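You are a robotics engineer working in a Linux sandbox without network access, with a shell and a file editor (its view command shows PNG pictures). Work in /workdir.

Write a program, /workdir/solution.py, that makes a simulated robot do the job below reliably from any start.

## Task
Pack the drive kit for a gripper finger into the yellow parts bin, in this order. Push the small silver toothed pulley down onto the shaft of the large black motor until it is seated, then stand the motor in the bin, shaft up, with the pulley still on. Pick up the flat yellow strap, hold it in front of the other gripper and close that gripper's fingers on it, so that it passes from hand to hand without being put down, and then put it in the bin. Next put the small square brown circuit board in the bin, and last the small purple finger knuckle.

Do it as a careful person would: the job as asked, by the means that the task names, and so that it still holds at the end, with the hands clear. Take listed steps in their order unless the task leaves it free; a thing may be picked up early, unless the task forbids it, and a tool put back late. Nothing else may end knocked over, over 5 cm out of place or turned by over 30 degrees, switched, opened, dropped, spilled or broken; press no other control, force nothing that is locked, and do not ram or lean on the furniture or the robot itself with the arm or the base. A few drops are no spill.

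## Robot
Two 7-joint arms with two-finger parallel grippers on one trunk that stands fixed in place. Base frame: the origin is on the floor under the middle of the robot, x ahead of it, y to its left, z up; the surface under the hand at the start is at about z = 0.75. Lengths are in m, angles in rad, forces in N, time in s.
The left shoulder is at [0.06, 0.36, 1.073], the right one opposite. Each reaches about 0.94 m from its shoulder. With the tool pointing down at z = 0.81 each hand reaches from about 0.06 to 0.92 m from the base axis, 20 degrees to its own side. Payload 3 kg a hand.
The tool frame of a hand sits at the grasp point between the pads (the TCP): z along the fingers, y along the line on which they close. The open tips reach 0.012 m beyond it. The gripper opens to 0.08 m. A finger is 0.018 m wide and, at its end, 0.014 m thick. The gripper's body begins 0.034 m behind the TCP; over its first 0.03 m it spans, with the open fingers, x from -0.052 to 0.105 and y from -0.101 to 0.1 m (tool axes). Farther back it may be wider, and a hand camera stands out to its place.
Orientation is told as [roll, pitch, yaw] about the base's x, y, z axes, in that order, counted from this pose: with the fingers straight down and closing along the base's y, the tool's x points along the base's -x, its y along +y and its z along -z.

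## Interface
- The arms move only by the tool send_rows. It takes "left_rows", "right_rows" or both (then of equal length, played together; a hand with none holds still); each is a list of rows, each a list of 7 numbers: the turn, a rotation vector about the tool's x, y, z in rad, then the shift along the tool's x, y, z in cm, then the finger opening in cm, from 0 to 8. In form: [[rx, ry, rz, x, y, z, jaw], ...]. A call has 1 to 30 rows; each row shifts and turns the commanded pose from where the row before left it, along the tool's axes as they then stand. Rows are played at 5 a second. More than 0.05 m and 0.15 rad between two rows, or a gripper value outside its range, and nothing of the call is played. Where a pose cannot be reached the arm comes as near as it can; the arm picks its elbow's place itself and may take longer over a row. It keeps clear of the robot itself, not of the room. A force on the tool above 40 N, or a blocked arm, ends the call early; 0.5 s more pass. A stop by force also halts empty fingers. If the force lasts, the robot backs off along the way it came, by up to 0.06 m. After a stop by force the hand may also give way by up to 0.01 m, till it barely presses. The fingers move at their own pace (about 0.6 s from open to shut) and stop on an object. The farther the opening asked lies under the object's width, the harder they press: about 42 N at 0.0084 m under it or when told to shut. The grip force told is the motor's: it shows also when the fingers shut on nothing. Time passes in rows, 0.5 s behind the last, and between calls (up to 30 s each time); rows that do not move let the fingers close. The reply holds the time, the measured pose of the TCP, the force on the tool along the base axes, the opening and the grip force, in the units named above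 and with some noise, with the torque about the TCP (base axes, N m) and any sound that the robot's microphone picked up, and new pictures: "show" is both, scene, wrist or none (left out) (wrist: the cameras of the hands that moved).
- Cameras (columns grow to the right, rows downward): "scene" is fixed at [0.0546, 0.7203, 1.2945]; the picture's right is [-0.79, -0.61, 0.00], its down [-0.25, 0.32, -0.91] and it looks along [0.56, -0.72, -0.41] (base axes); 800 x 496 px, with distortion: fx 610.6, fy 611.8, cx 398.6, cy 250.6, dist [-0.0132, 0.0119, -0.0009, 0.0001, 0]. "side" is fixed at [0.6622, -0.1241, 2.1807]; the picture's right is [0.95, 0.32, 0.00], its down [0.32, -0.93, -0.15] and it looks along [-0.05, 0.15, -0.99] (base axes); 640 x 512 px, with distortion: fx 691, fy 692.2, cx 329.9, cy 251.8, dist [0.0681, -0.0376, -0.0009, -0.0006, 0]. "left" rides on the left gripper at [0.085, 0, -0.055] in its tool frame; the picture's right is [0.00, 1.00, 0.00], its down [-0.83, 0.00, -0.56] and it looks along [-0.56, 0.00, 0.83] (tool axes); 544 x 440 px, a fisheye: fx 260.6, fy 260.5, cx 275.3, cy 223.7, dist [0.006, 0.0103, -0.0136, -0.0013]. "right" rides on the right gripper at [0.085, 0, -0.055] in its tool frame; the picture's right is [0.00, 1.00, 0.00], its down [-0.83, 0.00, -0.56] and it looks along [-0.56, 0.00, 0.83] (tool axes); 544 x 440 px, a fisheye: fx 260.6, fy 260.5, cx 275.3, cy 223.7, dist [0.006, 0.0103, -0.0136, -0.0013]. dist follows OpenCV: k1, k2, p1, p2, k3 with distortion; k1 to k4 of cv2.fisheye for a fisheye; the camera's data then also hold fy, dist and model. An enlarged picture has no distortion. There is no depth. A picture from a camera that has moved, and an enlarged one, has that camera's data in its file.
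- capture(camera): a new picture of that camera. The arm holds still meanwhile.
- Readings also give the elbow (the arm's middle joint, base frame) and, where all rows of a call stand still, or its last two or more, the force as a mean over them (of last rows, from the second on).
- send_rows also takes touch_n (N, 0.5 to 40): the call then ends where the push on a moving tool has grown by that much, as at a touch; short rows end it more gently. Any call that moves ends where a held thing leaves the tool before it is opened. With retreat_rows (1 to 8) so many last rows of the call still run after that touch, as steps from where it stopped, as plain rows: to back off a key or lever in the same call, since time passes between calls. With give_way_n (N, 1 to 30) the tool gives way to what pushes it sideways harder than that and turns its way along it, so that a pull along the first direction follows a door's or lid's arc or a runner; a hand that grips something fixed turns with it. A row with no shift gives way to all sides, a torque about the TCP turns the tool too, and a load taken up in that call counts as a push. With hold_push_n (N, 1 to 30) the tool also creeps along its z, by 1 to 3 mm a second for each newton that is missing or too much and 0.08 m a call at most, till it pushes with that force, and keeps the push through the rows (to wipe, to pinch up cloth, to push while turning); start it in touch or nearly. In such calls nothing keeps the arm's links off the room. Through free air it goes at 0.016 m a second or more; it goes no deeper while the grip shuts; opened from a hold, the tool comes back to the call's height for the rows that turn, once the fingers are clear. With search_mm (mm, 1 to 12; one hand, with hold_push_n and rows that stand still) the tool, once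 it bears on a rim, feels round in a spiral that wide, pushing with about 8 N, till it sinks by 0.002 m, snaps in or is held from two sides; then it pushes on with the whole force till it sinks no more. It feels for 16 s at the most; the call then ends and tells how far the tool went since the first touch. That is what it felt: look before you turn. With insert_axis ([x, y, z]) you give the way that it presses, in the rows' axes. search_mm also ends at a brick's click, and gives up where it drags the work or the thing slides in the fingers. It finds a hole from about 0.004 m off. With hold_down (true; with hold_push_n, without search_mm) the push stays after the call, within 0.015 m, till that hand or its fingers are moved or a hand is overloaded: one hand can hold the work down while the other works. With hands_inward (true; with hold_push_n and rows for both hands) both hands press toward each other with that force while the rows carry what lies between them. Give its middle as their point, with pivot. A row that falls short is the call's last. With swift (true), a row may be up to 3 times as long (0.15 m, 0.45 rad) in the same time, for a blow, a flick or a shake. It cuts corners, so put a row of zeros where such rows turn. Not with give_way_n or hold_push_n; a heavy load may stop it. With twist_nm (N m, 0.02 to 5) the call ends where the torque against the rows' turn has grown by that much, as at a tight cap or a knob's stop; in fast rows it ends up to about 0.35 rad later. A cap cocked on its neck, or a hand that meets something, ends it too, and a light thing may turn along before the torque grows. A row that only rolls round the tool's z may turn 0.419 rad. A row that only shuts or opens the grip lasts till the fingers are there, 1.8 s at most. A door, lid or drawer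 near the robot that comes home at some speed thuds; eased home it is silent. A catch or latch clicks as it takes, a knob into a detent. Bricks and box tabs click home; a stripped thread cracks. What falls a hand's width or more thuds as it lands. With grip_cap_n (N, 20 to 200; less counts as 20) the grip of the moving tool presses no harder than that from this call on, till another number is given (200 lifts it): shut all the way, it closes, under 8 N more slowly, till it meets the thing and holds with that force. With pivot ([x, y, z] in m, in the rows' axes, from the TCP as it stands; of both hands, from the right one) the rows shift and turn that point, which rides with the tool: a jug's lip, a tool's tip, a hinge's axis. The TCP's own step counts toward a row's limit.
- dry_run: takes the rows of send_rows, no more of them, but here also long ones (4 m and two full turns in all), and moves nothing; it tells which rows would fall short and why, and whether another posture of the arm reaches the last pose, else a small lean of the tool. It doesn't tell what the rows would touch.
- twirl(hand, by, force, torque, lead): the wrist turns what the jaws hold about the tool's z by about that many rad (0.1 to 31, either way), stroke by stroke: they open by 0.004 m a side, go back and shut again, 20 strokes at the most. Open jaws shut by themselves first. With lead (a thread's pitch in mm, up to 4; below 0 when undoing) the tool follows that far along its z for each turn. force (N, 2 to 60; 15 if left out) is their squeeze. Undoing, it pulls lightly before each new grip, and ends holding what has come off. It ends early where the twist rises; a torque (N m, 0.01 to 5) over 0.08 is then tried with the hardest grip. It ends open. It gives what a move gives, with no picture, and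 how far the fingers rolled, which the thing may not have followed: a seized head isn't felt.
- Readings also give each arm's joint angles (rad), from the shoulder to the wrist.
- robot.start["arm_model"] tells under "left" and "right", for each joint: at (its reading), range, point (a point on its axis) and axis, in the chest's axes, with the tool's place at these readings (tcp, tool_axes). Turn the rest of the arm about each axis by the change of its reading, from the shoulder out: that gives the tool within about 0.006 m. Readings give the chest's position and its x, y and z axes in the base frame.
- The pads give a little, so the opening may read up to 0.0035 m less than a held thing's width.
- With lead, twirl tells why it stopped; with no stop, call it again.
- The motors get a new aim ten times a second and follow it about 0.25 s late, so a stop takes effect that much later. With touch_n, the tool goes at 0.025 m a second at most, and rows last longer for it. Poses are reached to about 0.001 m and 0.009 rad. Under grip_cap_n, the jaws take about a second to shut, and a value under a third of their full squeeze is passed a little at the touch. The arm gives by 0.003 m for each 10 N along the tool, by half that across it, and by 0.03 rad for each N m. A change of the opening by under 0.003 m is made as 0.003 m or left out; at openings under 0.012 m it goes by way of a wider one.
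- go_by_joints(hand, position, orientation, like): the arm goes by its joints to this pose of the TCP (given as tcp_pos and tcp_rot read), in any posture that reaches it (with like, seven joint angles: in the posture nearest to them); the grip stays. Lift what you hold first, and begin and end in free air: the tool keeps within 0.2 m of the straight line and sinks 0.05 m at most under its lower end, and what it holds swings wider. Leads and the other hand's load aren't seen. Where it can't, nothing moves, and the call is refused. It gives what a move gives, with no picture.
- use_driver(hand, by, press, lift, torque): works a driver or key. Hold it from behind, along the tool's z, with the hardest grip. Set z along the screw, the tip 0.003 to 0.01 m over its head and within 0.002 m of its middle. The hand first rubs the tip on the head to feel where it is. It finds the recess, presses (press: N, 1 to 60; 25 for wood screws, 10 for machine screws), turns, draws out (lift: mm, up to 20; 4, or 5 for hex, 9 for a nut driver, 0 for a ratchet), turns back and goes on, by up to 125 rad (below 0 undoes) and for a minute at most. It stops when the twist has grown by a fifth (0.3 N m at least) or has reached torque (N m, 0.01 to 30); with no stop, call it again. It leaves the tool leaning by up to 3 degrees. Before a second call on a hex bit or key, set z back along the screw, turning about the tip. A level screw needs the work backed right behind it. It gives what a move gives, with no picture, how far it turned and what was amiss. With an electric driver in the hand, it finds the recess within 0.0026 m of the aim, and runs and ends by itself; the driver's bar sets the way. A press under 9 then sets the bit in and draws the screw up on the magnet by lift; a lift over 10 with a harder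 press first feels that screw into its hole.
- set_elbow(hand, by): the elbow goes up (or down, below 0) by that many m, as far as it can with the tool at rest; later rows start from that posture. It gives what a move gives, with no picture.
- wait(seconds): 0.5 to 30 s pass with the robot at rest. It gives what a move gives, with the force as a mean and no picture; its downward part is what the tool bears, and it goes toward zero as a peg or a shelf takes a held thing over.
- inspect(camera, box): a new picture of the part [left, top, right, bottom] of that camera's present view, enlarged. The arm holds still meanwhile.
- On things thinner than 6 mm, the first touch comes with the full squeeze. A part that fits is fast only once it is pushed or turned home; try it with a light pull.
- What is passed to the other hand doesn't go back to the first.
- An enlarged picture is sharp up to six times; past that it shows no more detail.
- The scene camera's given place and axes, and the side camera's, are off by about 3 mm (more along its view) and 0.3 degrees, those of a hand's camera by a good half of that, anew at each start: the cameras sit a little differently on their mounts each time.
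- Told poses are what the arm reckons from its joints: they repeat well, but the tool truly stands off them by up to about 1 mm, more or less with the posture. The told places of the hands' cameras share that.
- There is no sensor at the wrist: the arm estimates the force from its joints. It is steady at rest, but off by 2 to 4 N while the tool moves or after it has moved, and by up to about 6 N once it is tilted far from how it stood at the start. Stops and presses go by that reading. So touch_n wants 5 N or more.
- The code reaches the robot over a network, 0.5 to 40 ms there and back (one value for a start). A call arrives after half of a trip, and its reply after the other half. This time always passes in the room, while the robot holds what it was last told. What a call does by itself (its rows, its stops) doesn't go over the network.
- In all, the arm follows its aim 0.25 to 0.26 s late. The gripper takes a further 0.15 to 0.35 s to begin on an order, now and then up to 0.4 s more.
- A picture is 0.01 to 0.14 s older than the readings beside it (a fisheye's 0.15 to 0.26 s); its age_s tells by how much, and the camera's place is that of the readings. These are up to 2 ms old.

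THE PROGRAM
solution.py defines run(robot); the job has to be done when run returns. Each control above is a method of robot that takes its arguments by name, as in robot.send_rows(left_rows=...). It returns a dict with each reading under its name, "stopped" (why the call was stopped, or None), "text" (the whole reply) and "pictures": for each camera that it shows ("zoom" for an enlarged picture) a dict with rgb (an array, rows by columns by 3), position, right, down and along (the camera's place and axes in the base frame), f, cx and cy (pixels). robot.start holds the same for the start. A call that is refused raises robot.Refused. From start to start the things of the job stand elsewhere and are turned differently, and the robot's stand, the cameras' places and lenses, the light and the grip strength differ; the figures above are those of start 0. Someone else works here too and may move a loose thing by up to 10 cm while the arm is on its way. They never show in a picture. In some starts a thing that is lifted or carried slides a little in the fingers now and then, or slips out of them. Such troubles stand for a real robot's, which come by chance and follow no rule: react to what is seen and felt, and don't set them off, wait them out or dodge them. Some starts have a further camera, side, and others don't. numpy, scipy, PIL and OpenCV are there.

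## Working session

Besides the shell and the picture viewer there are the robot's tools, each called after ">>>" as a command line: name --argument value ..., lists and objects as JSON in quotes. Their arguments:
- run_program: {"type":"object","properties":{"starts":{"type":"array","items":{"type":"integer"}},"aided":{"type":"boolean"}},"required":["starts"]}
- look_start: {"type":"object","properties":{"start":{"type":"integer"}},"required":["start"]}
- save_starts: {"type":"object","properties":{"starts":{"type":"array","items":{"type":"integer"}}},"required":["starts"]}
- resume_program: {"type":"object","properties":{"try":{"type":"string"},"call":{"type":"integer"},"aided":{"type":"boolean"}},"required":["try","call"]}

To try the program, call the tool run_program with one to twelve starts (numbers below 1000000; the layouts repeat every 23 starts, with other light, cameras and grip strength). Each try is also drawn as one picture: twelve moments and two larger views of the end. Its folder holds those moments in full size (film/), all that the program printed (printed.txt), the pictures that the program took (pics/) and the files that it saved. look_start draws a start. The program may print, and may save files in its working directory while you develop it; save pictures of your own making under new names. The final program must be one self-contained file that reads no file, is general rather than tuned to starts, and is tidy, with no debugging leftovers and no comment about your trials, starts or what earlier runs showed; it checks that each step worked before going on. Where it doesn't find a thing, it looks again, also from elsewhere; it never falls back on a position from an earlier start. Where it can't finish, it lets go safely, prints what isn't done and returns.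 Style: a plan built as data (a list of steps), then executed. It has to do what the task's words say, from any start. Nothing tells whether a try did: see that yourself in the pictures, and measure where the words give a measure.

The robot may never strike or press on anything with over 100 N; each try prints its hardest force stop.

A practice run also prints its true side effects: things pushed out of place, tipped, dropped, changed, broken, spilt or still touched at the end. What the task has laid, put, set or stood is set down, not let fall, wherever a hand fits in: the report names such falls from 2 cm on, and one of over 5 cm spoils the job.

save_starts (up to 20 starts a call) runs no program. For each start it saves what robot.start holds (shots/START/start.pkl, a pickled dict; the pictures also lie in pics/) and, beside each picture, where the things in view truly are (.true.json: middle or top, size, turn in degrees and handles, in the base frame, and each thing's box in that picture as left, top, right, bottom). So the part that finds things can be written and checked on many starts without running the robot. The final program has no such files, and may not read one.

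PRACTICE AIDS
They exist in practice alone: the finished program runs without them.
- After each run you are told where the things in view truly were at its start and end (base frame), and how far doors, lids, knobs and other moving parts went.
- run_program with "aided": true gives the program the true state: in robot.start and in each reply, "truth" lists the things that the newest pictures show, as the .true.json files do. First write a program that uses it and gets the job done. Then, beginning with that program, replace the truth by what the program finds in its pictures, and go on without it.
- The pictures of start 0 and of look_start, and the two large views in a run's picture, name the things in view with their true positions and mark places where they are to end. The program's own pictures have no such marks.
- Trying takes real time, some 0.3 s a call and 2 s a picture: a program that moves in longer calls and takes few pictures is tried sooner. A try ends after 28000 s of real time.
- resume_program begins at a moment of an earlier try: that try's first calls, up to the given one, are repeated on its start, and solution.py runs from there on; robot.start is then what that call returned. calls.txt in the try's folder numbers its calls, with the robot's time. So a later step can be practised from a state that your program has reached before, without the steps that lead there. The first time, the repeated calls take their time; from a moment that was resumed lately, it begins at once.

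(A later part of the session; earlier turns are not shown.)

>>> run_program --starts '[302,303,304,305,306,307,308,309,310,311,312,313]' --aided true

```text
start 302: the program ran to its end; ended at 515 s after 260 calls; force stops 1, the hardest at 40 N; side effects: none; picture: runs/022_start302/film.png
truly, at the start (base frame, m): large stepper motor shaft middle [0.703, -0.312, 0.809], turned to 0.0 degrees (shut 0.0, open 360.0); large stepper motor middle [0.702, -0.307, 0.775], turned 105.0 degrees; spares bin top [0.735, 0.159, 0.754], turned -9.0 degrees; yellow motor strap middle [0.666, -0.214, 0.752], turned 143.0 degrees; parts bin middle [0.735, 0.159, 0.812], turned -9.0 degrees; brown prototype board middle [0.683, -0.037, 0.752], turned -1.0 degrees; small purple finger knuckle middle [0.562, -0.01, 0.756], turned 139.0 degrees; boom forearm middle [0.717, -0.458, 1.056], turned to 0.0 degrees (shut 0.0, open 25.0); boom signal wire middle [0.735, -0.383, 0.98]; boom servo wire middle [0.747, -0.388, 0.966]; boom upper link middle [0.712, -0.489, 0.987], turned to -0.0 degrees (shut 0.0, open 20.0); press lever middle [0.816, 0.48, 1.031], turned to -0.0 degrees (shut 0.0, open 125.0); boom video cable middle [0.781, -0.394, 0.98]; camera head middle [0.843, -0.313, 1.034], turned to 0.0 degrees (shut 0.0, open 40.0); camera head lead middle [0.826, -0.362, 1.01]; black cable clip middle [0.572, -0.054, 0.755], turned 63.0 degrees
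truly, at the end (base frame, m): large stepper motor shaft middle [0.711, 0.15, 0.813], turned to -0.0 degrees (shut 0.0, open 360.0); large stepper motor middle [0.707, 0.151, 0.779], turned 171.0 degrees; spares bin top [0.735, 0.159, 0.754], turned -9.0 degrees; yellow motor strap middle [0.742, 0.096, 0.756], turned 172.0 degrees; parts bin middle [0.735, 0.159, 0.812], turned -9.0 degrees; brown prototype board middle [0.764, 0.085, 0.76], turned -89.0 degrees; small purple finger knuckle middle [0.74, 0.091, 0.767], turned 170.0 degrees; bottle cap middle [0.51, -0.75, 0.966], turned 90.0 degrees; boom forearm middle [0.717, -0.458, 1.056], turned to 0.0 degrees (shut 0.0, open 25.0); boom upper link middle [0.712, -0.489, 0.987], turned to -0.0 degrees (shut 0.0, open 20.0); boom signal wire middle [0.735, -0.383, 0.98]; water bottle middle [0.51, -0.75, 0.854], turned 90.0 degrees; boom servo wire middle [0.747, -0.388, 0.966]
truly, parts that move: large stepper motor shaft turns from 0 (shut) to 360 (open) degrees: 0 at the start, 0 to 0 on the way, -0 at the end; boom forearm turns from 0 (shut) to 25 (open) degrees: 0 at the start, 0 to 0 on the way, 0 at the end; boom upper link turns from 0 (shut) to 20 (open) degrees: -0 at the start, -0 to -0 on the way, -0 at the end; press lever turns from 0 (shut) to 125 (open) degrees: -0 at the start, -0 to -0 on the way, -0 at the end; camera head turns from 0 (shut) to 40 (open) degrees: 0 at the start, 0 to 0 on the way, 0 at the end; lens focus ring turns from 0 (shut) to 120 (open) degrees: 0 at the start, 0 to 0 on the way, 0 at the end; boom turntable turns from 0 (shut) to 20 (open) degrees: -0 at the start, -0 to -0 on the way, -0 at the end; press ram slides from 0 (shut) to 34 (open) mm: 0 at the start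, 0 to 0 on the way, 0 at the end
#100 SHIFT motor True inf
#190 stopped in row 1 (right hand): the force on the tool passed its limit at 40 N (the readings are from after the stop); the commande
#191 SHIFT board True 6.1
#220 SHIFT knuckle False 0.7
#260 sim 515s real 727s cpu 106s calls 260

start 303: the program ran to its end; ended at 612 s after 334 calls; force stops 1, the hardest at 40 N; side effects: none; picture: runs/022_start303/film.png
truly, at the start (base frame, m): large stepper motor shaft middle [0.556, -0.133, 0.809], turned to -0.0 degrees (shut 0.0, open 360.0); large stepper motor middle [0.553, -0.136, 0.775], turned -130.0 degrees; spares bin top [0.645, 0.244, 0.754], turned 31.0 degrees; yellow motor strap middle [0.596, -0.025, 0.752], turned 8.0 degrees; parts bin middle [0.645, 0.244, 0.812], turned 31.0 degrees; brown prototype board middle [0.71, -0.117, 0.752], turned -122.0 degrees; small purple finger knuckle middle [0.442, 0.053, 0.756], turned -135.0 degrees; boom forearm middle [0.667, -0.408, 1.056], turned to 0.0 degrees (shut 0.0, open 25.0); boom signal wire middle [0.685, -0.333, 0.98]; boom servo wire middle [0.697, -0.338, 0.966]; boom upper link middle [0.662, -0.439, 0.987], turned to -0.0 degrees (shut 0.0, open 20.0); boom video cable middle [0.731, -0.344, 0.98]; camera head lead middle [0.776, -0.312, 1.01]; camera head middle [0.793, -0.264, 1.034], turned to 0.0 degrees (shut 0.0, open 40.0); lens focus ring middle [0.822, -0.227, 1.041], turned to 0.0 degrees (shut 0.0, open 120.0); press lever middle [0.766, 0.53, 1.031], turned to -0.0 degrees (shut 0.0, open 125.0)
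truly, at the end (base frame, m): large stepper motor shaft middle [0.633, 0.222, 0.813], turned to -0.0 degrees (shut 0.0, open 360.0); large stepper motor middle [0.631, 0.226, 0.779], turned 121.0 degrees; spares bin top [0.645, 0.244, 0.754], turned 31.0 degrees; yellow motor strap middle [0.689, 0.202, 0.756], turned -146.0 degrees; parts bin middle [0.645, 0.244, 0.812], turned 31.0 degrees; brown prototype board middle [0.476, 0.038, 0.753], turned -117.0 degrees; small purple finger knuckle middle [0.442, 0.053, 0.756], turned -135.0 degrees; bottle cap middle [0.46, -0.7, 0.966], turned 90.0 degrees; boom forearm middle [0.667, -0.408, 1.056], turned to 0.0 degrees (shut 0.0, open 25.0); boom upper link middle [0.662, -0.439, 0.987], turned to -0.0 degrees (shut 0.0, open 20.0); water bottle middle [0.46, -0.7, 0.854], turned 90.0 degrees; boom signal wire middle [0.685, -0.333, 0.98]; boom servo wire middle [0.697, -0.338, 0.966]; boom video cable middle [0.731, -0.344, 0.98]; press lever middle [0.766, 0.53, 1.031], turned to -0.0 degrees (shut 0.0, open 125.0)
truly, parts that move: large stepper motor shaft turns from 0 (shut) to 360 (open) degrees: -0 at the start, -0 to -0 on the way, -0 at the end; boom forearm turns from 0 (shut) to 25 (open) degrees: 0 at the start, 0 to 0 on the way, 0 at the end; boom upper link turns from 0 (shut) to 20 (open) degrees: -0 at the start, -0 to -0 on the way, -0 at the end; camera head turns from 0 (shut) to 40 (open) degrees: 0 at the start, 0 to 0 on the way, 0 at the end; lens focus ring turns from 0 (shut) to 120 (open) degrees: 0 at the start, 0 to 0 on the way, 0 at the end; press lever turns from 0 (shut) to 125 (open) degrees: -0 at the start, -0 to -0 on the way, -0 at the end; press ram slides from 0 (shut)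 to 34 (open) mm: 0 at the start, 0 to 0 on the way, 0 at the end; boom turntable turns from 0 (shut) to 20 (open) degrees: -0 at the start, -0 to -0 on the way, -0 at the end
#43 motor is at [0.599, -0.176, 0.775] -128.0 0 was [0.553, -0.136, 0.775]
#44 motor is at [0.604, -0.18, 0.775] -128.0 0 was [0.599, -0.176, 0.775]
#61 slide the pulley onto the motor's shaft: the motor is not where it was
#201 stopped in row 7 (right hand): the force on the tool passed its limit at 40 N (the readings are from after the stop); the commande
#212 SHIFT board True 1.9
#230 stopped in row 10 (left hand): the held thing left the tool; the commanded pose is now the measured one thud
#231 put the circuit board in the bin: the board slipped out of the left hand
#235 SHIFT board False inf
#235 put the circuit board in the bin: found no way to get at the board
#277 SHIFT board False 0.0
#291 put the circuit board in the bin: the fingers missed the board
#299 put the circuit board in the bin: the fingers missed the board
#307 put the circuit board in the bin: the fingers missed the board
#315 put the circuit board in the bin: the fingers missed the board
#323 put the circuit board in the bin: the fingers missed the board
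#331 put the circuit board in the bin: the fingers missed the board
#331 NOT done: put the circuit board in the bin; put the knuckle in the bin
#334 sim 612s real 886s cpu 147s calls 334

start 304: the program ran to its end; ended at 573 s after 286 calls; force stops 0; side effects: none; picture: runs/022_start304/film.png
truly, at the start (base frame, m): large stepper motor shaft middle [0.754, -0.034, 0.809], turned to -0.0 degrees (shut 0.0, open 360.0); large stepper motor middle [0.75, -0.036, 0.775], turned -149.0 degrees; spares bin top [0.732, 0.162, 0.754], turned -5.0 degrees; yellow motor strap middle [0.642, -0.237, 0.752], turned -159.0 degrees; parts bin middle [0.732, 0.162, 0.812], turned -5.0 degrees; brown prototype board middle [0.562, 0.125, 0.752], turned -171.0 degrees; small purple finger knuckle middle [0.492, 0.444, 0.756], turned -179.0 degrees; boom forearm middle [0.717, -0.358, 1.056], turned to 0.0 degrees (shut 0.0, open 25.0); boom signal wire middle [0.735, -0.283, 0.98]; boom servo wire middle [0.747, -0.288, 0.966]; camera head middle [0.843, -0.214, 1.034], turned to 0.0 degrees (shut 0.0, open 40.0); boom video cable middle [0.781, -0.294, 0.98]; camera head lead middle [0.826, -0.262, 1.01]; boom upper link middle [0.712, -0.389, 0.987], turned to -0.0 degrees (shut 0.0, open 20.0); lens focus ring middle [0.872, -0.177, 1.041], turned to 0.0 degrees (shut 0.0, open 120.0); boom turntable middle [0.757, -0.299, 0.852], turned to -0.0 degrees (shut 0.0, open 20.0)
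truly, at the end (base frame, m): large stepper motor shaft middle [0.71, 0.15, 0.813], turned to -0.0 degrees (shut 0.0, open 360.0); large stepper motor middle [0.71, 0.155, 0.779], turned 85.0 degrees; spares bin top [0.732, 0.162, 0.754], turned -5.0 degrees; yellow motor strap middle [0.741, 0.099, 0.756], turned 176.0 degrees; parts bin middle [0.732, 0.162, 0.812], turned -5.0 degrees; brown prototype board middle [0.762, 0.099, 0.76], turned 85.0 degrees; small purple finger knuckle middle [0.762, 0.103, 0.768], turned -3.0 degrees; bottle cap middle [0.51, -0.65, 0.966], turned 90.0 degrees; water bottle middle [0.51, -0.65, 0.854], turned 90.0 degrees; boom forearm middle [0.717, -0.358, 1.056], turned to 0.0 degrees (shut 0.0, open 25.0); boom upper link middle [0.712, -0.389, 0.987], turned to -0.0 degrees (shut 0.0, open 20.0)
truly, parts that move: large stepper motor shaft turns from 0 (shut) to 360 (open) degrees: -0 at the start, -0 to -0 on the way, -0 at the end; boom forearm turns from 0 (shut) to 25 (open) degrees: 0 at the start, 0 to 0 on the way, 0 at the end; camera head turns from 0 (shut) to 40 (open) degrees: 0 at the start, 0 to 0 on the way, 0 at the end; boom upper link turns from 0 (shut) to 20 (open) degrees: -0 at the start, -0 to -0 on the way, -0 at the end; lens focus ring turns from 0 (shut) to 120 (open) degrees: 0 at the start, 0 to 0 on the way, 0 at the end; boom turntable turns from 0 (shut) to 20 (open) degrees: -0 at the start, -0 to -0 on the way, -0 at the end; press lever turns from 0 (shut) to 125 (open) degrees: -0 at the start, -0 to -0 on the way, -0 at the end; press ram slides from 0 (shut) to 34 (open) mm: 0 at the start, 0 to 0 on the way, 0 at the end
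#56 stopped in row 6 (left hand): the held thing left the tool; the commanded pose is now the measured one thud
#57 slide the pulley onto the motor's shaft: the pulley slipped out of the left hand
#74 SHIFT pulley True inf
#165 SHIFT strap True 3.7
#223 LOAD board l  [ 0.8 -0.9 12.8] tilt -10 depth 2.6 moved [ 0.8 -0.9  2.8] err [ 1.3 -1.4  2.6]
#229 SHIFT board True 4.4
#286 sim 573s real 835s cpu 108s calls 286

start 305: the program ran to its end; ended at 471 s after 242 calls; force stops 0; side effects: none; picture: runs/022_start305/film.png
truly, at the start (base frame, m): large stepper motor shaft middle [0.569, -0.262, 0.809], turned to 0.0 degrees (shut 0.0, open 360.0); large stepper motor middle [0.568, -0.266, 0.775], turned -107.0 degrees; spares bin top [0.728, 0.113, 0.754], turned -38.0 degrees; yellow motor strap middle [0.649, -0.25, 0.752], turned -102.0 degrees; parts bin middle [0.728, 0.113, 0.812], turned -38.0 degrees; brown prototype board middle [0.73, -0.083, 0.752], turned -68.0 degrees; small purple finger knuckle middle [0.679, 0.362, 0.756], turned 89.0 degrees; boom forearm middle [0.717, -0.408, 1.056], turned to 0.0 degrees (shut 0.0, open 25.0); boom upper link middle [0.712, -0.439, 0.987], turned to -0.0 degrees (shut 0.0, open 20.0); boom signal wire middle [0.735, -0.333, 0.98]; boom servo wire middle [0.747, -0.338, 0.966]; boom video cable middle [0.781, -0.344, 0.98]; camera head lead middle [0.826, -0.312, 1.01]; camera head middle [0.843, -0.263, 1.034], turned to 0.0 degrees (shut 0.0, open 40.0); boom turntable middle [0.757, -0.349, 0.852], turned to -0.0 degrees (shut 0.0, open 20.0); lens focus ring middle [0.872, -0.227, 1.041], turned to 0.0 degrees (shut 0.0, open 120.0)
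truly, at the end (base frame, m): large stepper motor shaft middle [0.695, 0.123, 0.813], turned to 0.0 degrees (shut 0.0, open 360.0); large stepper motor middle [0.698, 0.127, 0.779], turned 52.0 degrees; spares bin top [0.728, 0.113, 0.754], turned -38.0 degrees; yellow motor strap middle [0.699, 0.06, 0.756], turned -28.0 degrees; parts bin middle [0.728, 0.113, 0.812], turned -38.0 degrees; brown prototype board middle [0.721, 0.058, 0.76], turned 55.0 degrees; small purple finger knuckle middle [0.703, 0.034, 0.761], turned 136.0 degrees; bottle cap middle [0.51, -0.7, 0.966], turned 90.0 degrees; boom forearm middle [0.717, -0.408, 1.056], turned to 0.0 degrees (shut 0.0, open 25.0); boom upper link middle [0.712, -0.439, 0.987], turned to -0.0 degrees (shut 0.0, open 20.0); water bottle middle [0.51, -0.7, 0.854], turned 90.0 degrees; boom signal wire middle [0.735, -0.333, 0.98]; boom servo wire middle [0.747, -0.338, 0.966]
truly, parts that move: large stepper motor shaft turns from 0 (shut) to 360 (open) degrees: 0 at the start, 0 to 0.1 on the way, 0 at the end; boom forearm turns from 0 (shut) to 25 (open) degrees: 0 at the start, 0 to 0 on the way, 0 at the end; boom upper link turns from 0 (shut) to 20 (open) degrees: -0 at the start, -0 to -0 on the way, -0 at the end; camera head turns from 0 (shut) to 40 (open) degrees: 0 at the start, 0 to 0 on the way, 0 at the end; boom turntable turns from 0 (shut) to 20 (open) degrees: -0 at the start, -0 to -0 on the way, -0 at the end; lens focus ring turns from 0 (shut) to 120 (open) degrees: 0 at the start, 0 to 0 on the way, 0 at the end; press lever turns from 0 (shut) to 125 (open) degrees: -0 at the start, -0 to -0 on the way, -0 at the end; press ram slides from 0 (shut) to 34 (open) mm: 0 at the start,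 0 to 0 on the way, 0 at the end
#94 stopped in row 4 (left hand): the held thing left the tool; the commanded pose is now the measured one
#95 stand the motor in the bin: the motor slipped out of the left hand
#179 stopped in row 14 (right hand): the held thing left the tool; the commanded pose is now the measured one
#180 put the circuit board in the bin: the board slipped out of the right hand
#235 knuckle is at [0.703, 0.034, 0.761] 136.0 90 was [0.714, 0.047, 0.782]
#242 sim 471s real 658s cpu 83s calls 242

start 306: the program ran to its end; ended at 433 s after 250 calls; force stops 1, the hardest at 40 N; side effects: none; picture: runs/022_start306/film.png
truly, at the start (base frame, m): large stepper motor shaft middle [0.599, -0.124, 0.809], turned to -0.0 degrees (shut 0.0, open 360.0); large stepper motor middle [0.598, -0.12, 0.775], turned 106.0 degrees; spares bin top [0.649, 0.22, 0.754], turned -84.0 degrees; yellow motor strap middle [0.48, -0.141, 0.752], turned 145.0 degrees; parts bin middle [0.649, 0.22, 0.812], turned -84.0 degrees; brown prototype board middle [0.615, 0.011, 0.752], turned -131.0 degrees; small purple finger knuckle middle [0.576, 0.379, 0.756], turned 80.0 degrees; boom signal wire middle [0.685, -0.283, 0.98]; boom forearm middle [0.667, -0.358, 1.056], turned to 0.0 degrees (shut 0.0, open 25.0); boom servo wire middle [0.697, -0.288, 0.966]; boom video cable middle [0.731, -0.294, 0.98]; camera head middle [0.793, -0.214, 1.034], turned to 0.0 degrees (shut 0.0, open 40.0); camera head lead middle [0.776, -0.262, 1.01]; boom upper link middle [0.662, -0.389, 0.987], turned to -0.0 degrees (shut 0.0, open 20.0); lens focus ring middle [0.822, -0.177, 1.041], turned to 0.0 degrees (shut 0.0, open 120.0); boom turntable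 middle [0.707, -0.299, 0.852], turned to -0.0 degrees (shut 0.0, open 20.0)
truly, at the end (base frame, m): large stepper motor shaft middle [0.636, 0.243, 0.813], turned to -0.6 degrees (shut 0.0, open 360.0); large stepper motor middle [0.64, 0.243, 0.779], turned 6.0 degrees; spares bin top [0.649, 0.22, 0.754], turned -84.0 degrees; yellow motor strap middle [0.586, 0.203, 0.756], turned 98.0 degrees; parts bin middle [0.649, 0.22, 0.812], turned -84.0 degrees; brown prototype board middle [0.587, 0.175, 0.76], turned 2.0 degrees; small purple finger knuckle middle [0.599, 0.177, 0.768], turned -68.0 degrees; bottle cap middle [0.46, -0.65, 0.966], turned 90.0 degrees; boom forearm middle [0.667, -0.359, 1.056], turned to 0.0 degrees (shut 0.0, open 25.0); boom upper link middle [0.662, -0.389, 0.987], turned to -0.0 degrees (shut 0.0, open 20.0); water bottle middle [0.46, -0.65, 0.854], turned 90.0 degrees; boom signal wire middle [0.685, -0.283, 0.98]; boom servo wire middle [0.697, -0.288, 0.966]; boom video cable middle [0.731, -0.294, 0.98]
truly, parts that move: large stepper motor shaft turns from 0 (shut) to 360 (open) degrees: -0 at the start, -0.7 to -0 on the way, -0.6 at the end; boom forearm turns from 0 (shut) to 25 (open) degrees: 0 at the start, 0 to 0 on the way, 0 at the end; camera head turns from 0 (shut) to 40 (open) degrees: 0 at the start, 0 to 0 on the way, 0 at the end; boom upper link turns from 0 (shut) to 20 (open) degrees: -0 at the start, -0 to -0 on the way, -0 at the end; lens focus ring turns from 0 (shut) to 120 (open) degrees: 0 at the start, 0 to 0 on the way, 0 at the end; boom turntable turns from 0 (shut) to 20 (open) degrees: -0 at the start, -0 to 0.3 on the way, 0.3 at the end; press lever turns from 0 (shut) to 125 (open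) degrees: -0 at the start, -0 to -0 on the way, -0 at the end; press ram slides from 0 (shut) to 34 (open) mm: 0 at the start, 0 to 0 on the way, 0 at the end
#41 survey found only ['bin', 'motor', 'pulley', 'strap', 'board']
#118 stopped in row 6 (right hand): the force on the tool passed its limit at 40 N (the readings are from after the stop); the commande
#250 sim 433s real 636s cpu 61s calls 250

start 307: the program ran to its end; ended at 401 s after 231 calls; force stops 0; side effects: brown prototype board was let fall 2 cm into its place; picture: runs/022_start307/film.png
truly, at the start (base frame, m): large stepper motor shaft middle [0.696, -0.221, 0.809], turned to -0.0 degrees (shut 0.0, open 360.0); large stepper motor middle [0.692, -0.22, 0.775], turned 176.0 degrees; spares bin top [0.706, 0.153, 0.754], turned -14.0 degrees; yellow motor strap middle [0.644, -0.159, 0.752], turned 179.0 degrees; parts bin middle [0.706, 0.153, 0.812], turned -14.0 degrees; brown prototype board middle [0.571, -0.351, 0.752], turned 163.0 degrees; small purple finger knuckle middle [0.451, 0.24, 0.756], turned -29.0 degrees; boom forearm middle [0.717, -0.408, 1.056], turned to 0.0 degrees (shut 0.0, open 25.0); boom signal wire middle [0.735, -0.333, 0.98]; boom servo wire middle [0.747, -0.338, 0.966]; boom upper link middle [0.712, -0.439, 0.987], turned to -0.0 degrees (shut 0.0, open 20.0); boom video cable middle [0.781, -0.344, 0.98]; camera head lead middle [0.826, -0.312, 1.01]; camera head middle [0.843, -0.263, 1.034], turned to 0.0 degrees (shut 0.0, open 40.0); lens focus ring middle [0.872, -0.227, 1.041], turned to 0.0 degrees (shut 0.0, open 120.0); boom turntable middle [0.757, -0.349, 0.852], turned to -0.0 degrees (shut 0.0, open 20.0)
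truly, at the end (base frame, m): large stepper motor shaft middle [0.717, 0.135, 0.813], turned to -0.1 degrees (shut 0.0, open 360.0); large stepper motor middle [0.716, 0.131, 0.779], turned -104.0 degrees; spares bin top [0.706, 0.153, 0.754], turned -14.0 degrees; yellow motor strap middle [0.676, 0.093, 0.756], turned 170.0 degrees; parts bin middle [0.706, 0.153, 0.812], turned -14.0 degrees; brown prototype board middle [0.65, 0.107, 0.758], turned -16.0 degrees; small purple finger knuckle middle [0.656, 0.101, 0.767], turned 167.0 degrees; bottle cap middle [0.51, -0.7, 0.966], turned 90.0 degrees; boom forearm middle [0.717, -0.408, 1.056], turned to 0.0 degrees (shut 0.0, open 25.0); boom upper link middle [0.712, -0.439, 0.987], turned to -0.0 degrees (shut 0.0, open 20.0); water bottle middle [0.51, -0.7, 0.854], turned 90.0 degrees; boom signal wire middle [0.735, -0.333, 0.98]
truly, parts that move: large stepper motor shaft turns from 0 (shut) to 360 (open) degrees: -0 at the start, -0.1 to -0 on the way, -0.1 at the end; boom forearm turns from 0 (shut) to 25 (open) degrees: 0 at the start, 0 to 0 on the way, 0 at the end; boom upper link turns from 0 (shut) to 20 (open) degrees: -0 at the start, -0 to -0 on the way, -0 at the end; camera head turns from 0 (shut) to 40 (open) degrees: 0 at the start, 0 to 0 on the way, 0 at the end; lens focus ring turns from 0 (shut) to 120 (open) degrees: 0 at the start, 0 to 0 on the way, 0 at the end; boom turntable turns from 0 (shut) to 20 (open) degrees: -0 at the start, -0 to -0 on the way, -0 at the end; press lever turns from 0 (shut) to 125 (open) degrees: -0 at the start, -0 to -0 on the way, -0 at the end; press ram slides from 0 (shut) to 34 (open) mm: 0 at the start, 0 to 0 on the way, 0 at the end
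#101 stopped in row 7 (right hand): the held thing left the tool; the commanded pose is now the measured one thud
#102 stand the motor in the bin: the motor slipped out of the right hand
#171 SHIFT board False 2.5
#231 sim 401s real 612s cpu 63s calls 231

start 308: the program did not end by itself; ended at 174 s after 123 calls; force stops 0; side effects: none; picture: runs/022_start308/film.png
truly, at the start (base frame, m): large stepper motor shaft middle [0.526, -0.172, 0.809], turned to 0.0 degrees (shut 0.0, open 360.0); large stepper motor middle [0.531, -0.171, 0.775], turned 9.0 degrees; spares bin top [0.772, 0.112, 0.754], turned -99.0 degrees; yellow motor strap middle [0.673, -0.245, 0.752], turned -3.0 degrees; parts bin middle [0.772, 0.112, 0.812], turned -99.0 degrees; brown prototype board middle [0.807, -0.097, 0.752], turned -116.0 degrees; small purple finger knuckle middle [0.457, 0.126, 0.756], turned 100.0 degrees; boom forearm middle [0.717, -0.458, 1.056], turned to 0.0 degrees (shut 0.0, open 25.0); boom signal wire middle [0.735, -0.383, 0.98]; boom servo wire middle [0.747, -0.388, 0.966]; boom upper link middle [0.712, -0.489, 0.987], turned to -0.0 degrees (shut 0.0, open 20.0); boom video cable middle [0.781, -0.394, 0.98]; camera head lead middle [0.826, -0.362, 1.01]; camera head middle [0.843, -0.313, 1.034], turned to 0.0 degrees (shut 0.0, open 40.0); lens focus ring middle [0.872, -0.277, 1.041], turned to 0.0 degrees (shut 0.0, open 120.0); boom turntable middle [0.757, -0.399, 0.852], turned to -0.0 degrees (shut 0.0, open 20.0)
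truly, at the end (base frame, m): large stepper motor shaft middle [0.539, 0.06, 0.809], turned to -0.0 degrees (shut 0.0, open 360.0); large stepper motor middle [0.543, 0.06, 0.775], turned -1.0 degrees; spares bin top [0.772, 0.112, 0.754], turned -99.0 degrees; yellow motor strap middle [0.673, -0.245, 0.752], turned -3.0 degrees; parts bin middle [0.772, 0.112, 0.812], turned -99.0 degrees; brown prototype board middle [0.807, -0.097, 0.752], turned -116.0 degrees; small purple finger knuckle middle [0.457, 0.126, 0.756], turned 100.0 degrees; boom forearm middle [0.717, -0.458, 1.056], turned to 0.0 degrees (shut 0.0, open 25.0); boom signal wire middle [0.735, -0.383, 0.98]; boom servo wire middle [0.747, -0.388, 0.966]; camera head middle [0.843, -0.313, 1.034], turned to 0.0 degrees (shut 0.0, open 40.0); boom video cable middle [0.781, -0.394, 0.98]; lens focus ring middle [0.872, -0.277, 1.041], turned to 0.0 degrees (shut 0.0, open 120.0); camera head lead middle [0.826, -0.362, 1.01]; boom upper link middle [0.712, -0.489, 0.987], turned to -0.0 degrees (shut 0.0, open 20.0); press lever middle [0.816, 0.48, 1.031], turned to -0.0 degrees (shut 0.0, open 125.0)
truly, parts that move: large stepper motor shaft turns from 0 (shut) to 360 (open) degrees: 0 at the start, 0 to 0 on the way, -0 at the end; boom forearm turns from 0 (shut) to 25 (open) degrees: 0 at the start, 0 to 0 on the way, 0 at the end; boom upper link turns from 0 (shut) to 20 (open) degrees: -0 at the start, -0 to -0 on the way, -0 at the end; camera head turns from 0 (shut) to 40 (open) degrees: 0 at the start, 0 to 0 on the way, 0 at the end; lens focus ring turns from 0 (shut) to 120 (open) degrees: 0 at the start, 0 to 0 on the way, 0 at the end; boom turntable turns from 0 (shut) to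 20 (open) degrees: -0 at the start, -0 to -0 on the way, -0 at the end; press lever turns from 0 (shut) to 125 (open) degrees: -0 at the start, -0 to -0 on the way, -0 at the end; press ram slides from 0 (shut) to 34 (open) mm: 0 at the start, 0 to 0 on the way, 0 at the end
#57 stopped in row 9 (right hand): the held thing left the tool; the commanded pose is now the measured one thud, thud
#58 slide the pulley onto the motor's shaft: the pulley slipped out of the right hand
#75 SHIFT pulley True inf
#81 slide the pulley onto the motor's shaft: the pulley is not where it was

start 309: the program ran to its end; ended at 364 s after 194 calls; force stops 0; side effects: none; picture: runs/022_start309/film.png
truly, at the start (base frame, m): large stepper motor shaft middle [0.686, -0.244, 0.809], turned to 0.0 degrees (shut 0.0, open 360.0); large stepper motor middle [0.682, -0.243, 0.775], turned 166.0 degrees; spares bin top [0.717, 0.092, 0.754], turned 69.0 degrees; yellow motor strap middle [0.685, -0.096, 0.752], turned 93.0 degrees; parts bin middle [0.717, 0.092, 0.812], turned 69.0 degrees; brown prototype board middle [0.529, -0.145, 0.752], turned -163.0 degrees; small purple finger knuckle middle [0.52, 0.072, 0.756], turned 139.0 degrees; boom forearm middle [0.667, -0.458, 1.056], turned to 0.0 degrees (shut 0.0, open 25.0); boom signal wire middle [0.685, -0.383, 0.98]; boom servo wire middle [0.697, -0.388, 0.966]; camera head middle [0.793, -0.313, 1.034], turned to 0.0 degrees (shut 0.0, open 40.0); boom video cable middle [0.731, -0.394, 0.98]; boom upper link middle [0.662, -0.489, 0.987], turned to -0.0 degrees (shut 0.0, open 20.0); camera head lead middle [0.776, -0.362, 1.01]; lens focus ring middle [0.822, -0.277, 1.041], turned to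 0.0 degrees (shut 0.0, open 120.0); black cable clip middle [0.527, -0.054, 0.755], turned 63.0 degrees
truly, at the end (base frame, m): large stepper motor shaft middle [0.72, 0.063, 0.813], turned to -0.1 degrees (shut 0.0, open 360.0); large stepper motor middle [0.721, 0.068, 0.779], turned 70.0 degrees; spares bin top [0.717, 0.092, 0.754], turned 69.0 degrees; yellow motor strap middle [0.78, 0.079, 0.756], turned 74.0 degrees; parts bin middle [0.717, 0.092, 0.812], turned 69.0 degrees; brown prototype board middle [0.785, 0.106, 0.76], turned 160.0 degrees; small purple finger knuckle middle [0.783, 0.105, 0.768], turned 69.0 degrees; boom forearm middle [0.667, -0.458, 1.056], turned to 0.0 degrees (shut 0.0, open 25.0); bottle cap middle [0.46, -0.75, 0.966], turned 90.0 degrees; boom upper link middle [0.662, -0.489, 0.987], turned to -0.0 degrees (shut 0.0, open 20.0); boom signal wire middle [0.685, -0.383, 0.98]; boom servo wire middle [0.697, -0.388, 0.966]; boom video cable middle [0.731, -0.394, 0.98]; water bottle middle [0.46, -0.75, 0.854], turned 90.0 degrees; press lever middle [0.766, 0.48, 1.031], turned to -0.0 degrees (shut 0.0, open 125.0)
truly, parts that move: large stepper motor shaft turns from 0 (shut) to 360 (open) degrees: 0 at the start, -0.1 to 0 on the way, -0.1 at the end; boom forearm turns from 0 (shut) to 25 (open) degrees: 0 at the start, 0 to 0 on the way, 0 at the end; camera head turns from 0 (shut) to 40 (open) degrees: 0 at the start, 0 to 0 on the way, 0 at the end; boom upper link turns from 0 (shut) to 20 (open) degrees: -0 at the start, -0 to -0 on the way, -0 at the end; lens focus ring turns from 0 (shut) to 120 (open) degrees: 0 at the start, 0 to 0 on the way, 0 at the end; press lever turns from 0 (shut) to 125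 (open) degrees: -0 at the start, -0 to -0 on the way, -0 at the end; boom turntable turns from 0 (shut) to 20 (open) degrees: -0 at the start, -0 to -0 on the way, -0 at the end; press ram slides from 0 (shut) to 34 (open) mm: 0 at the start, 0 to 0 on the way, 0 at the end
#168 SHIFT knuckle False 0.6
#194 sim 364s real 567s cpu 67s calls 194

start 310: the program ran to its end; ended at 378 s after 204 calls; force stops 0; side effects: none; picture: runs/022_start310/film.png
truly, at the start (base frame, m): large stepper motor shaft middle [0.596, -0.206, 0.809], turned to -0.0 degrees (shut 0.0, open 360.0); large stepper motor middle [0.6, -0.206, 0.775], turned 3.0 degrees; spares bin top [0.676, 0.311, 0.754], turned 100.0 degrees; yellow motor strap middle [0.652, 0.113, 0.752], turned 106.0 degrees; parts bin middle [0.676, 0.311, 0.812], turned 100.0 degrees; brown prototype board middle [0.401, 0.117, 0.752], turned -132.0 degrees; small purple finger knuckle middle [0.594, 0.111, 0.756], turned -143.0 degrees; boom forearm middle [0.667, -0.358, 1.056], turned to 0.0 degrees (shut 0.0, open 25.0); boom signal wire middle [0.685, -0.283, 0.98]; boom servo wire middle [0.697, -0.288, 0.966]; boom upper link middle [0.662, -0.389, 0.987], turned to -0.0 degrees (shut 0.0, open 20.0); boom video cable middle [0.731, -0.294, 0.98]; camera head lead middle [0.776, -0.262, 1.01]; camera head middle [0.793, -0.214, 1.034], turned to 0.0 degrees (shut 0.0, open 40.0); lens focus ring middle [0.822, -0.177, 1.041], turned to 0.0 degrees (shut 0.0, open 120.0); boom turntable middle [0.707, -0.299, 0.852], turned to -0.0 degrees (shut 0.0, open 20.0)
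truly, at the end (base frame, m): large stepper motor shaft middle [0.684, 0.343, 0.813], turned to -0.1 degrees (shut 0.0, open 360.0); large stepper motor middle [0.683, 0.347, 0.779], turned 100.0 degrees; spares bin top [0.676, 0.311, 0.754], turned 100.0 degrees; yellow motor strap middle [0.743, 0.313, 0.756], turned -80.0 degrees; parts bin middle [0.676, 0.311, 0.812], turned 100.0 degrees; brown prototype board middle [0.732, 0.29, 0.759], turned 20.0 degrees; small purple finger knuckle middle [0.735, 0.294, 0.768], turned -76.0 degrees; bottle cap middle [0.46, -0.65, 0.966], turned 90.0 degrees; boom forearm middle [0.667, -0.358, 1.056], turned to 0.0 degrees (shut 0.0, open 25.0); boom upper link middle [0.662, -0.389, 0.987], turned to -0.0 degrees (shut 0.0, open 20.0); water bottle middle [0.46, -0.65, 0.854], turned 90.0 degrees; boom signal wire middle [0.685, -0.283, 0.98]; boom servo wire middle [0.697, -0.288, 0.966]; boom video cable middle [0.731, -0.294, 0.98]
truly, parts that move: large stepper motor shaft turns from 0 (shut) to 360 (open) degrees: -0 at the start, -0.1 to -0 on the way, -0.1 at the end; boom forearm turns from 0 (shut) to 25 (open) degrees: 0 at the start, 0 to 0 on the way, 0 at the end; boom upper link turns from 0 (shut) to 20 (open) degrees: -0 at the start, -0 to -0 on the way, -0 at the end; camera head turns from 0 (shut) to 40 (open) degrees: 0 at the start, 0 to 0 on the way, 0 at the end; lens focus ring turns from 0 (shut) to 120 (open) degrees: 0 at the start, 0 to 0 on the way, 0 at the end; boom turntable turns from 0 (shut) to 20 (open) degrees: -0 at the start, -0 to -0 on the way, -0 at the end; press lever turns from 0 (shut) to 125 (open) degrees: -0 at the start, -0 to -0 on the way, -0 at the end; press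 ram slides from 0 (shut) to 34 (open) mm: 0 at the start, 0 to 0 on the way, 0 at the end
#129 LOAD strap r  [-31.9  -0.2   0.4] tilt 25 depth 2.8 moved [-0.7  0.5  2.8] err [-0.8 -0.   2.7]
#204 sim 378s real 561s cpu 58s calls 204

start 311: the program ran to its end; ended at 382 s after 203 calls; force stops 0; side effects: none; picture: runs/022_start311/film.png
truly, at the start (base frame, m): large stepper motor shaft middle [0.51, -0.255, 0.809], turned to -0.0 degrees (shut 0.0, open 360.0); large stepper motor middle [0.511, -0.259, 0.775], turned -76.0 degrees; spares bin top [0.691, 0.19, 0.754], turned -150.0 degrees; yellow motor strap middle [0.578, -0.162, 0.752], turned 83.0 degrees; parts bin middle [0.691, 0.19, 0.812], turned -150.0 degrees; brown prototype board middle [0.449, 0.15, 0.752], turned 86.0 degrees; small purple finger knuckle middle [0.522, 0.291, 0.756], turned 154.0 degrees; boom signal wire middle [0.735, -0.333, 0.98]; boom forearm middle [0.717, -0.408, 1.056], turned to 0.0 degrees (shut 0.0, open 25.0); boom servo wire middle [0.747, -0.338, 0.966]; boom upper link middle [0.712, -0.439, 0.987], turned to -0.0 degrees (shut 0.0, open 20.0); boom video cable middle [0.781, -0.344, 0.98]; camera head middle [0.843, -0.264, 1.034], turned to 0.0 degrees (shut 0.0, open 40.0); camera head lead middle [0.826, -0.312, 1.01]; black cable clip middle [0.534, 0.05, 0.755], turned 63.0 degrees; lens focus ring middle [0.872, -0.227, 1.041], turned to 0.0 degrees (shut 0.0, open 120.0)
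truly, at the end (base frame, m): large stepper motor shaft middle [0.702, 0.212, 0.813], turned to -0.0 degrees (shut 0.0, open 360.0); large stepper motor middle [0.7, 0.216, 0.779], turned 120.0 degrees; spares bin top [0.691, 0.19, 0.754], turned -150.0 degrees; yellow motor strap middle [0.646, 0.235, 0.756], turned 32.0 degrees; parts bin middle [0.691, 0.19, 0.812], turned -150.0 degrees; brown prototype board middle [0.631, 0.224, 0.758], turned -151.0 degrees; small purple finger knuckle middle [0.629, 0.218, 0.766], turned -148.0 degrees; bottle cap middle [0.51, -0.7, 0.966], turned 90.0 degrees; boom forearm middle [0.717, -0.408, 1.056], turned to 0.0 degrees (shut 0.0, open 25.0); boom upper link middle [0.712, -0.439, 0.987], turned to -0.0 degrees (shut 0.0, open 20.0); water bottle middle [0.51, -0.7, 0.854], turned 90.0 degrees; boom signal wire middle [0.735, -0.333, 0.98]
truly, parts that move: large stepper motor shaft turns from 0 (shut) to 360 (open) degrees: -0 at the start, -0.1 to -0 on the way, -0 at the end; boom forearm turns from 0 (shut) to 25 (open) degrees: 0 at the start, 0 to 0 on the way, 0 at the end; boom upper link turns from 0 (shut) to 20 (open) degrees: -0 at the start, -0 to -0 on the way, -0 at the end; camera head turns from 0 (shut) to 40 (open) degrees: 0 at the start, 0 to 0 on the way, 0 at the end; lens focus ring turns from 0 (shut) to 120 (open) degrees: 0 at the start, 0 to 0 on the way, 0 at the end; press lever turns from 0 (shut) to 125 (open) degrees: -0 at the start, -0 to -0 on the way, -0 at the end; press ram slides from 0 (shut) to 34 (open) mm: 0 at the start, 0 to 0 on the way, 0 at the end; boom turntable turns from 0 (shut) to 20 (open) degrees: -0 at the start, -0 to -0 on the way, -0 at the end
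#150 put the circuit board in the bin: the fingers missed the board
#177 SHIFT knuckle False 0.1
#203 sim 382s real 589s cpu 72s calls 203

start 312: the program ran to its end; ended at 449 s after 232 calls; force stops 0; side effects: none; picture: runs/022_start312/film.png
truly, at the start (base frame, m): large stepper motor shaft middle [0.583, -0.01, 0.809], turned to -0.0 degrees (shut 0.0, open 360.0); large stepper motor middle [0.58, -0.007, 0.775], turned 140.0 degrees; spares bin top [0.649, 0.207, 0.754], turned 163.0 degrees; yellow motor strap middle [0.517, -0.212, 0.752], turned -26.0 degrees; parts bin middle [0.649, 0.207, 0.812], turned 163.0 degrees; brown prototype board middle [0.661, -0.169, 0.752], turned -25.0 degrees; small purple finger knuckle middle [0.409, 0.401, 0.756], turned -62.0 degrees; boom forearm middle [0.667, -0.408, 1.056], turned to 0.0 degrees (shut 0.0, open 25.0); boom signal wire middle [0.685, -0.333, 0.98]; boom servo wire middle [0.697, -0.338, 0.966]; camera head middle [0.793, -0.264, 1.034], turned to 0.0 degrees (shut 0.0, open 40.0); boom video cable middle [0.731, -0.344, 0.98]; camera head lead middle [0.776, -0.312, 1.01]; boom upper link middle [0.662, -0.439, 0.987], turned to -0.0 degrees (shut 0.0, open 20.0); lens focus ring middle [0.822, -0.227, 1.041], turned to 0.0 degrees (shut 0.0, open 120.0); boom turntable middle [0.707, -0.349, 0.852], turned to -0.0 degrees (shut 0.0, open 20.0)
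truly, at the end (base frame, m): large stepper motor shaft middle [0.626, 0.226, 0.813], turned to 0.1 degrees (shut 0.0, open 360.0); large stepper motor middle [0.628, 0.23, 0.779], turned 73.0 degrees; spares bin top [0.649, 0.207, 0.754], turned 163.0 degrees; yellow motor strap middle [0.676, 0.267, 0.756], turned 159.0 degrees; parts bin middle [0.649, 0.207, 0.812], turned 163.0 degrees; brown prototype board middle [0.697, 0.256, 0.76], turned -108.0 degrees; small purple finger knuckle middle [0.71, 0.249, 0.768], turned 162.0 degrees; bottle cap middle [0.46, -0.7, 0.966], turned 90.0 degrees; boom forearm middle [0.667, -0.408, 1.056], turned to 0.0 degrees (shut 0.0, open 25.0); boom upper link middle [0.662, -0.439, 0.987], turned to -0.0 degrees (shut 0.0, open 20.0); water bottle middle [0.46, -0.7, 0.854], turned 90.0 degrees; boom signal wire middle [0.685, -0.333, 0.98]; boom servo wire middle [0.697, -0.338, 0.966]; boom video cable middle [0.731, -0.344, 0.98]; press lever middle [0.766, 0.53, 1.031], turned to -0.0 degrees (shut 0.0, open 125.0)
truly, parts that move: large stepper motor shaft turns from 0 (shut) to 360 (open) degrees: -0 at the start, -0 to 0.1 on the way, 0.1 at the end; boom forearm turns from 0 (shut) to 25 (open) degrees: 0 at the start, 0 to 0 on the way, 0 at the end; camera head turns from 0 (shut) to 40 (open) degrees: 0 at the start, 0 to 0 on the way, 0 at the end; boom upper link turns from 0 (shut) to 20 (open) degrees: -0 at the start, -0 to -0 on the way, -0 at the end; lens focus ring turns from 0 (shut) to 120 (open) degrees: 0 at the start, 0 to 0 on the way, 0 at the end; boom turntable turns from 0 (shut) to 20 (open) degrees: -0 at the start, -0 to -0 on the way, -0 at the end; press lever turns from 0 (shut)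 to 125 (open) degrees: -0 at the start, -0 to -0 on the way, -0 at the end; press ram slides from 0 (shut) to 34 (open) mm: 0 at the start, 0 to 0 on the way, 0 at the end
#175 SHIFT board True 5.3
#232 sim 449s real 676s cpu 101s calls 232

start 313: the program ran to its end; ended at 426 s after 225 calls; force stops 0; side effects: none; picture: runs/022_start313/film.png
truly, at the start (base frame, m): large stepper motor shaft middle [0.646, -0.359, 0.809], turned to -0.0 degrees (shut 0.0, open 360.0); large stepper motor middle [0.643, -0.356, 0.775], turned 136.0 degrees; spares bin top [0.756, 0.159, 0.754], turned -92.0 degrees; yellow motor strap middle [0.613, -0.225, 0.752], turned -88.0 degrees; parts bin middle [0.756, 0.159, 0.812], turned -92.0 degrees; brown prototype board middle [0.464, -0.111, 0.752], turned 116.0 degrees; small purple finger knuckle middle [0.652, 0.015, 0.756], turned 113.0 degrees; boom forearm middle [0.717, -0.458, 1.056], turned to 0.0 degrees (shut 0.0, open 25.0); boom signal wire middle [0.735, -0.383, 0.98]; boom servo wire middle [0.747, -0.388, 0.966]; boom upper link middle [0.712, -0.489, 0.987], turned to -0.0 degrees (shut 0.0, open 20.0); boom video cable middle [0.781, -0.394, 0.98]; black cable clip middle [0.585, -0.054, 0.755], turned 63.0 degrees; camera head lead middle [0.826, -0.362, 1.01]; camera head middle [0.843, -0.313, 1.034], turned to 0.0 degrees (shut 0.0, open 40.0); boom turntable middle [0.757, -0.399, 0.852], turned to -0.0 degrees (shut 0.0, open 20.0)
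truly, at the end (base frame, m): large stepper motor shaft middle [0.747, 0.184, 0.813], turned to 0.2 degrees (shut 0.0, open 360.0); large stepper motor middle [0.747, 0.189, 0.779], turned 88.0 degrees; spares bin top [0.756, 0.159, 0.754], turned -92.0 degrees; yellow motor strap middle [0.697, 0.147, 0.756], turned -92.0 degrees; parts bin middle [0.756, 0.159, 0.812], turned -92.0 degrees; brown prototype board middle [0.69, 0.126, 0.76], turned -3.0 degrees; small purple finger knuckle middle [0.701, 0.136, 0.768], turned 96.0 degrees; bottle cap middle [0.51, -0.75, 0.966], turned 90.0 degrees; boom forearm middle [0.717, -0.458, 1.056], turned to 0.0 degrees (shut 0.0, open 25.0); boom upper link middle [0.712, -0.489, 0.987], turned to -0.0 degrees (shut 0.0, open 20.0); boom signal wire middle [0.735, -0.383, 0.98]; water bottle middle [0.51, -0.75, 0.854], turned 90.0 degrees; boom servo wire middle [0.747, -0.388, 0.966]
truly, parts that move: large stepper motor shaft turns from 0 (shut) to 360 (open) degrees: -0 at the start, -0 to 0.2 on the way, 0.2 at the end; boom forearm turns from 0 (shut) to 25 (open) degrees: 0 at the start, 0 to 0 on the way, 0 at the end; boom upper link turns from 0 (shut) to 20 (open) degrees: -0 at the start, -0 to -0 on the way, -0 at the end; camera head turns from 0 (shut) to 40 (open) degrees: 0 at the start, 0 to 0 on the way, 0 at the end; boom turntable turns from 0 (shut) to 20 (open) degrees: -0 at the start, -0 to -0 on the way, -0 at the end; press lever turns from 0 (shut) to 125 (open) degrees: -0 at the start, -0 to -0 on the way, -0 at the end; lens focus ring turns from 0 (shut) to 120 (open) degrees: 0 at the start, 0 to 0 on the way, 0 at the end; press ram slides from 0 (shut) to 34 (open) mm: 0 at the start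, 0 to 0 on the way, 0 at the end
#99 SHIFT motor True inf
#197 SHIFT knuckle False 1.0
#225 sim 426s real 639s cpu 74s calls 225
```

```bash
cd /workdir; for s in 308; do echo == $s; ls runs/022_start$s; cat runs/022_start$s/full.txt | cut -c1-200; tail -5 runs/022_start$s/calls.txt; cat runs/022_start$s/printed.txt | tail; done; echo == 303;  sed -n '/#190/,$p' runs/022_start303/full.txt | cut -c1-200 | head -60
```

```text
== 308
calls.txt
film
film.png
full.txt
pics
printed.txt
solution.py
[43s #41]    survey bin[2.8 -1.0 0] motor[-0.2 -0.5 2] ? strap[0.9 -1.3 0] board[1.3 -1.5 1] knuckle[1.1 -1.6 -1]
[43s #41] done: survey the bench
[64s #47]        right pulley[-0.2 1.5 2]
[79s #56]        pulley r  [0.1 1.6 8. ] tilt -1 depth 12.1 moved [ 0.1  1.6 -0. ] err [ 0.2  1.8 -0.4]
[82s #57] stopped in row 9 (right hand): the held thing left the tool; the commanded pose is now the measured one thud, thud
[84s #58] slide the pulley onto the motor's shaft: the pulley slipped out of the right hand
[98s #63]        left motor[0.2 -1.0 1]
[121s #75] SHIFT pulley True inf
[127s #81] slide the pulley onto the motor's shaft: the pulley is not where it was
119 171.9 s send_rows
120 172.9 s wait
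121 172.9 s capture
122 174.0 s wait
123 174.0 s capture
#57 stopped in row 9 (right hand): the held thing left the tool; the commanded pose is now the measured one thud, thud
#58 slide the pulley onto the motor's shaft: the pulley slipped out of the right hand
#75 SHIFT pulley True inf
#81 slide the pulley onto the motor's shaft: the pulley is not where it was
== 303
```

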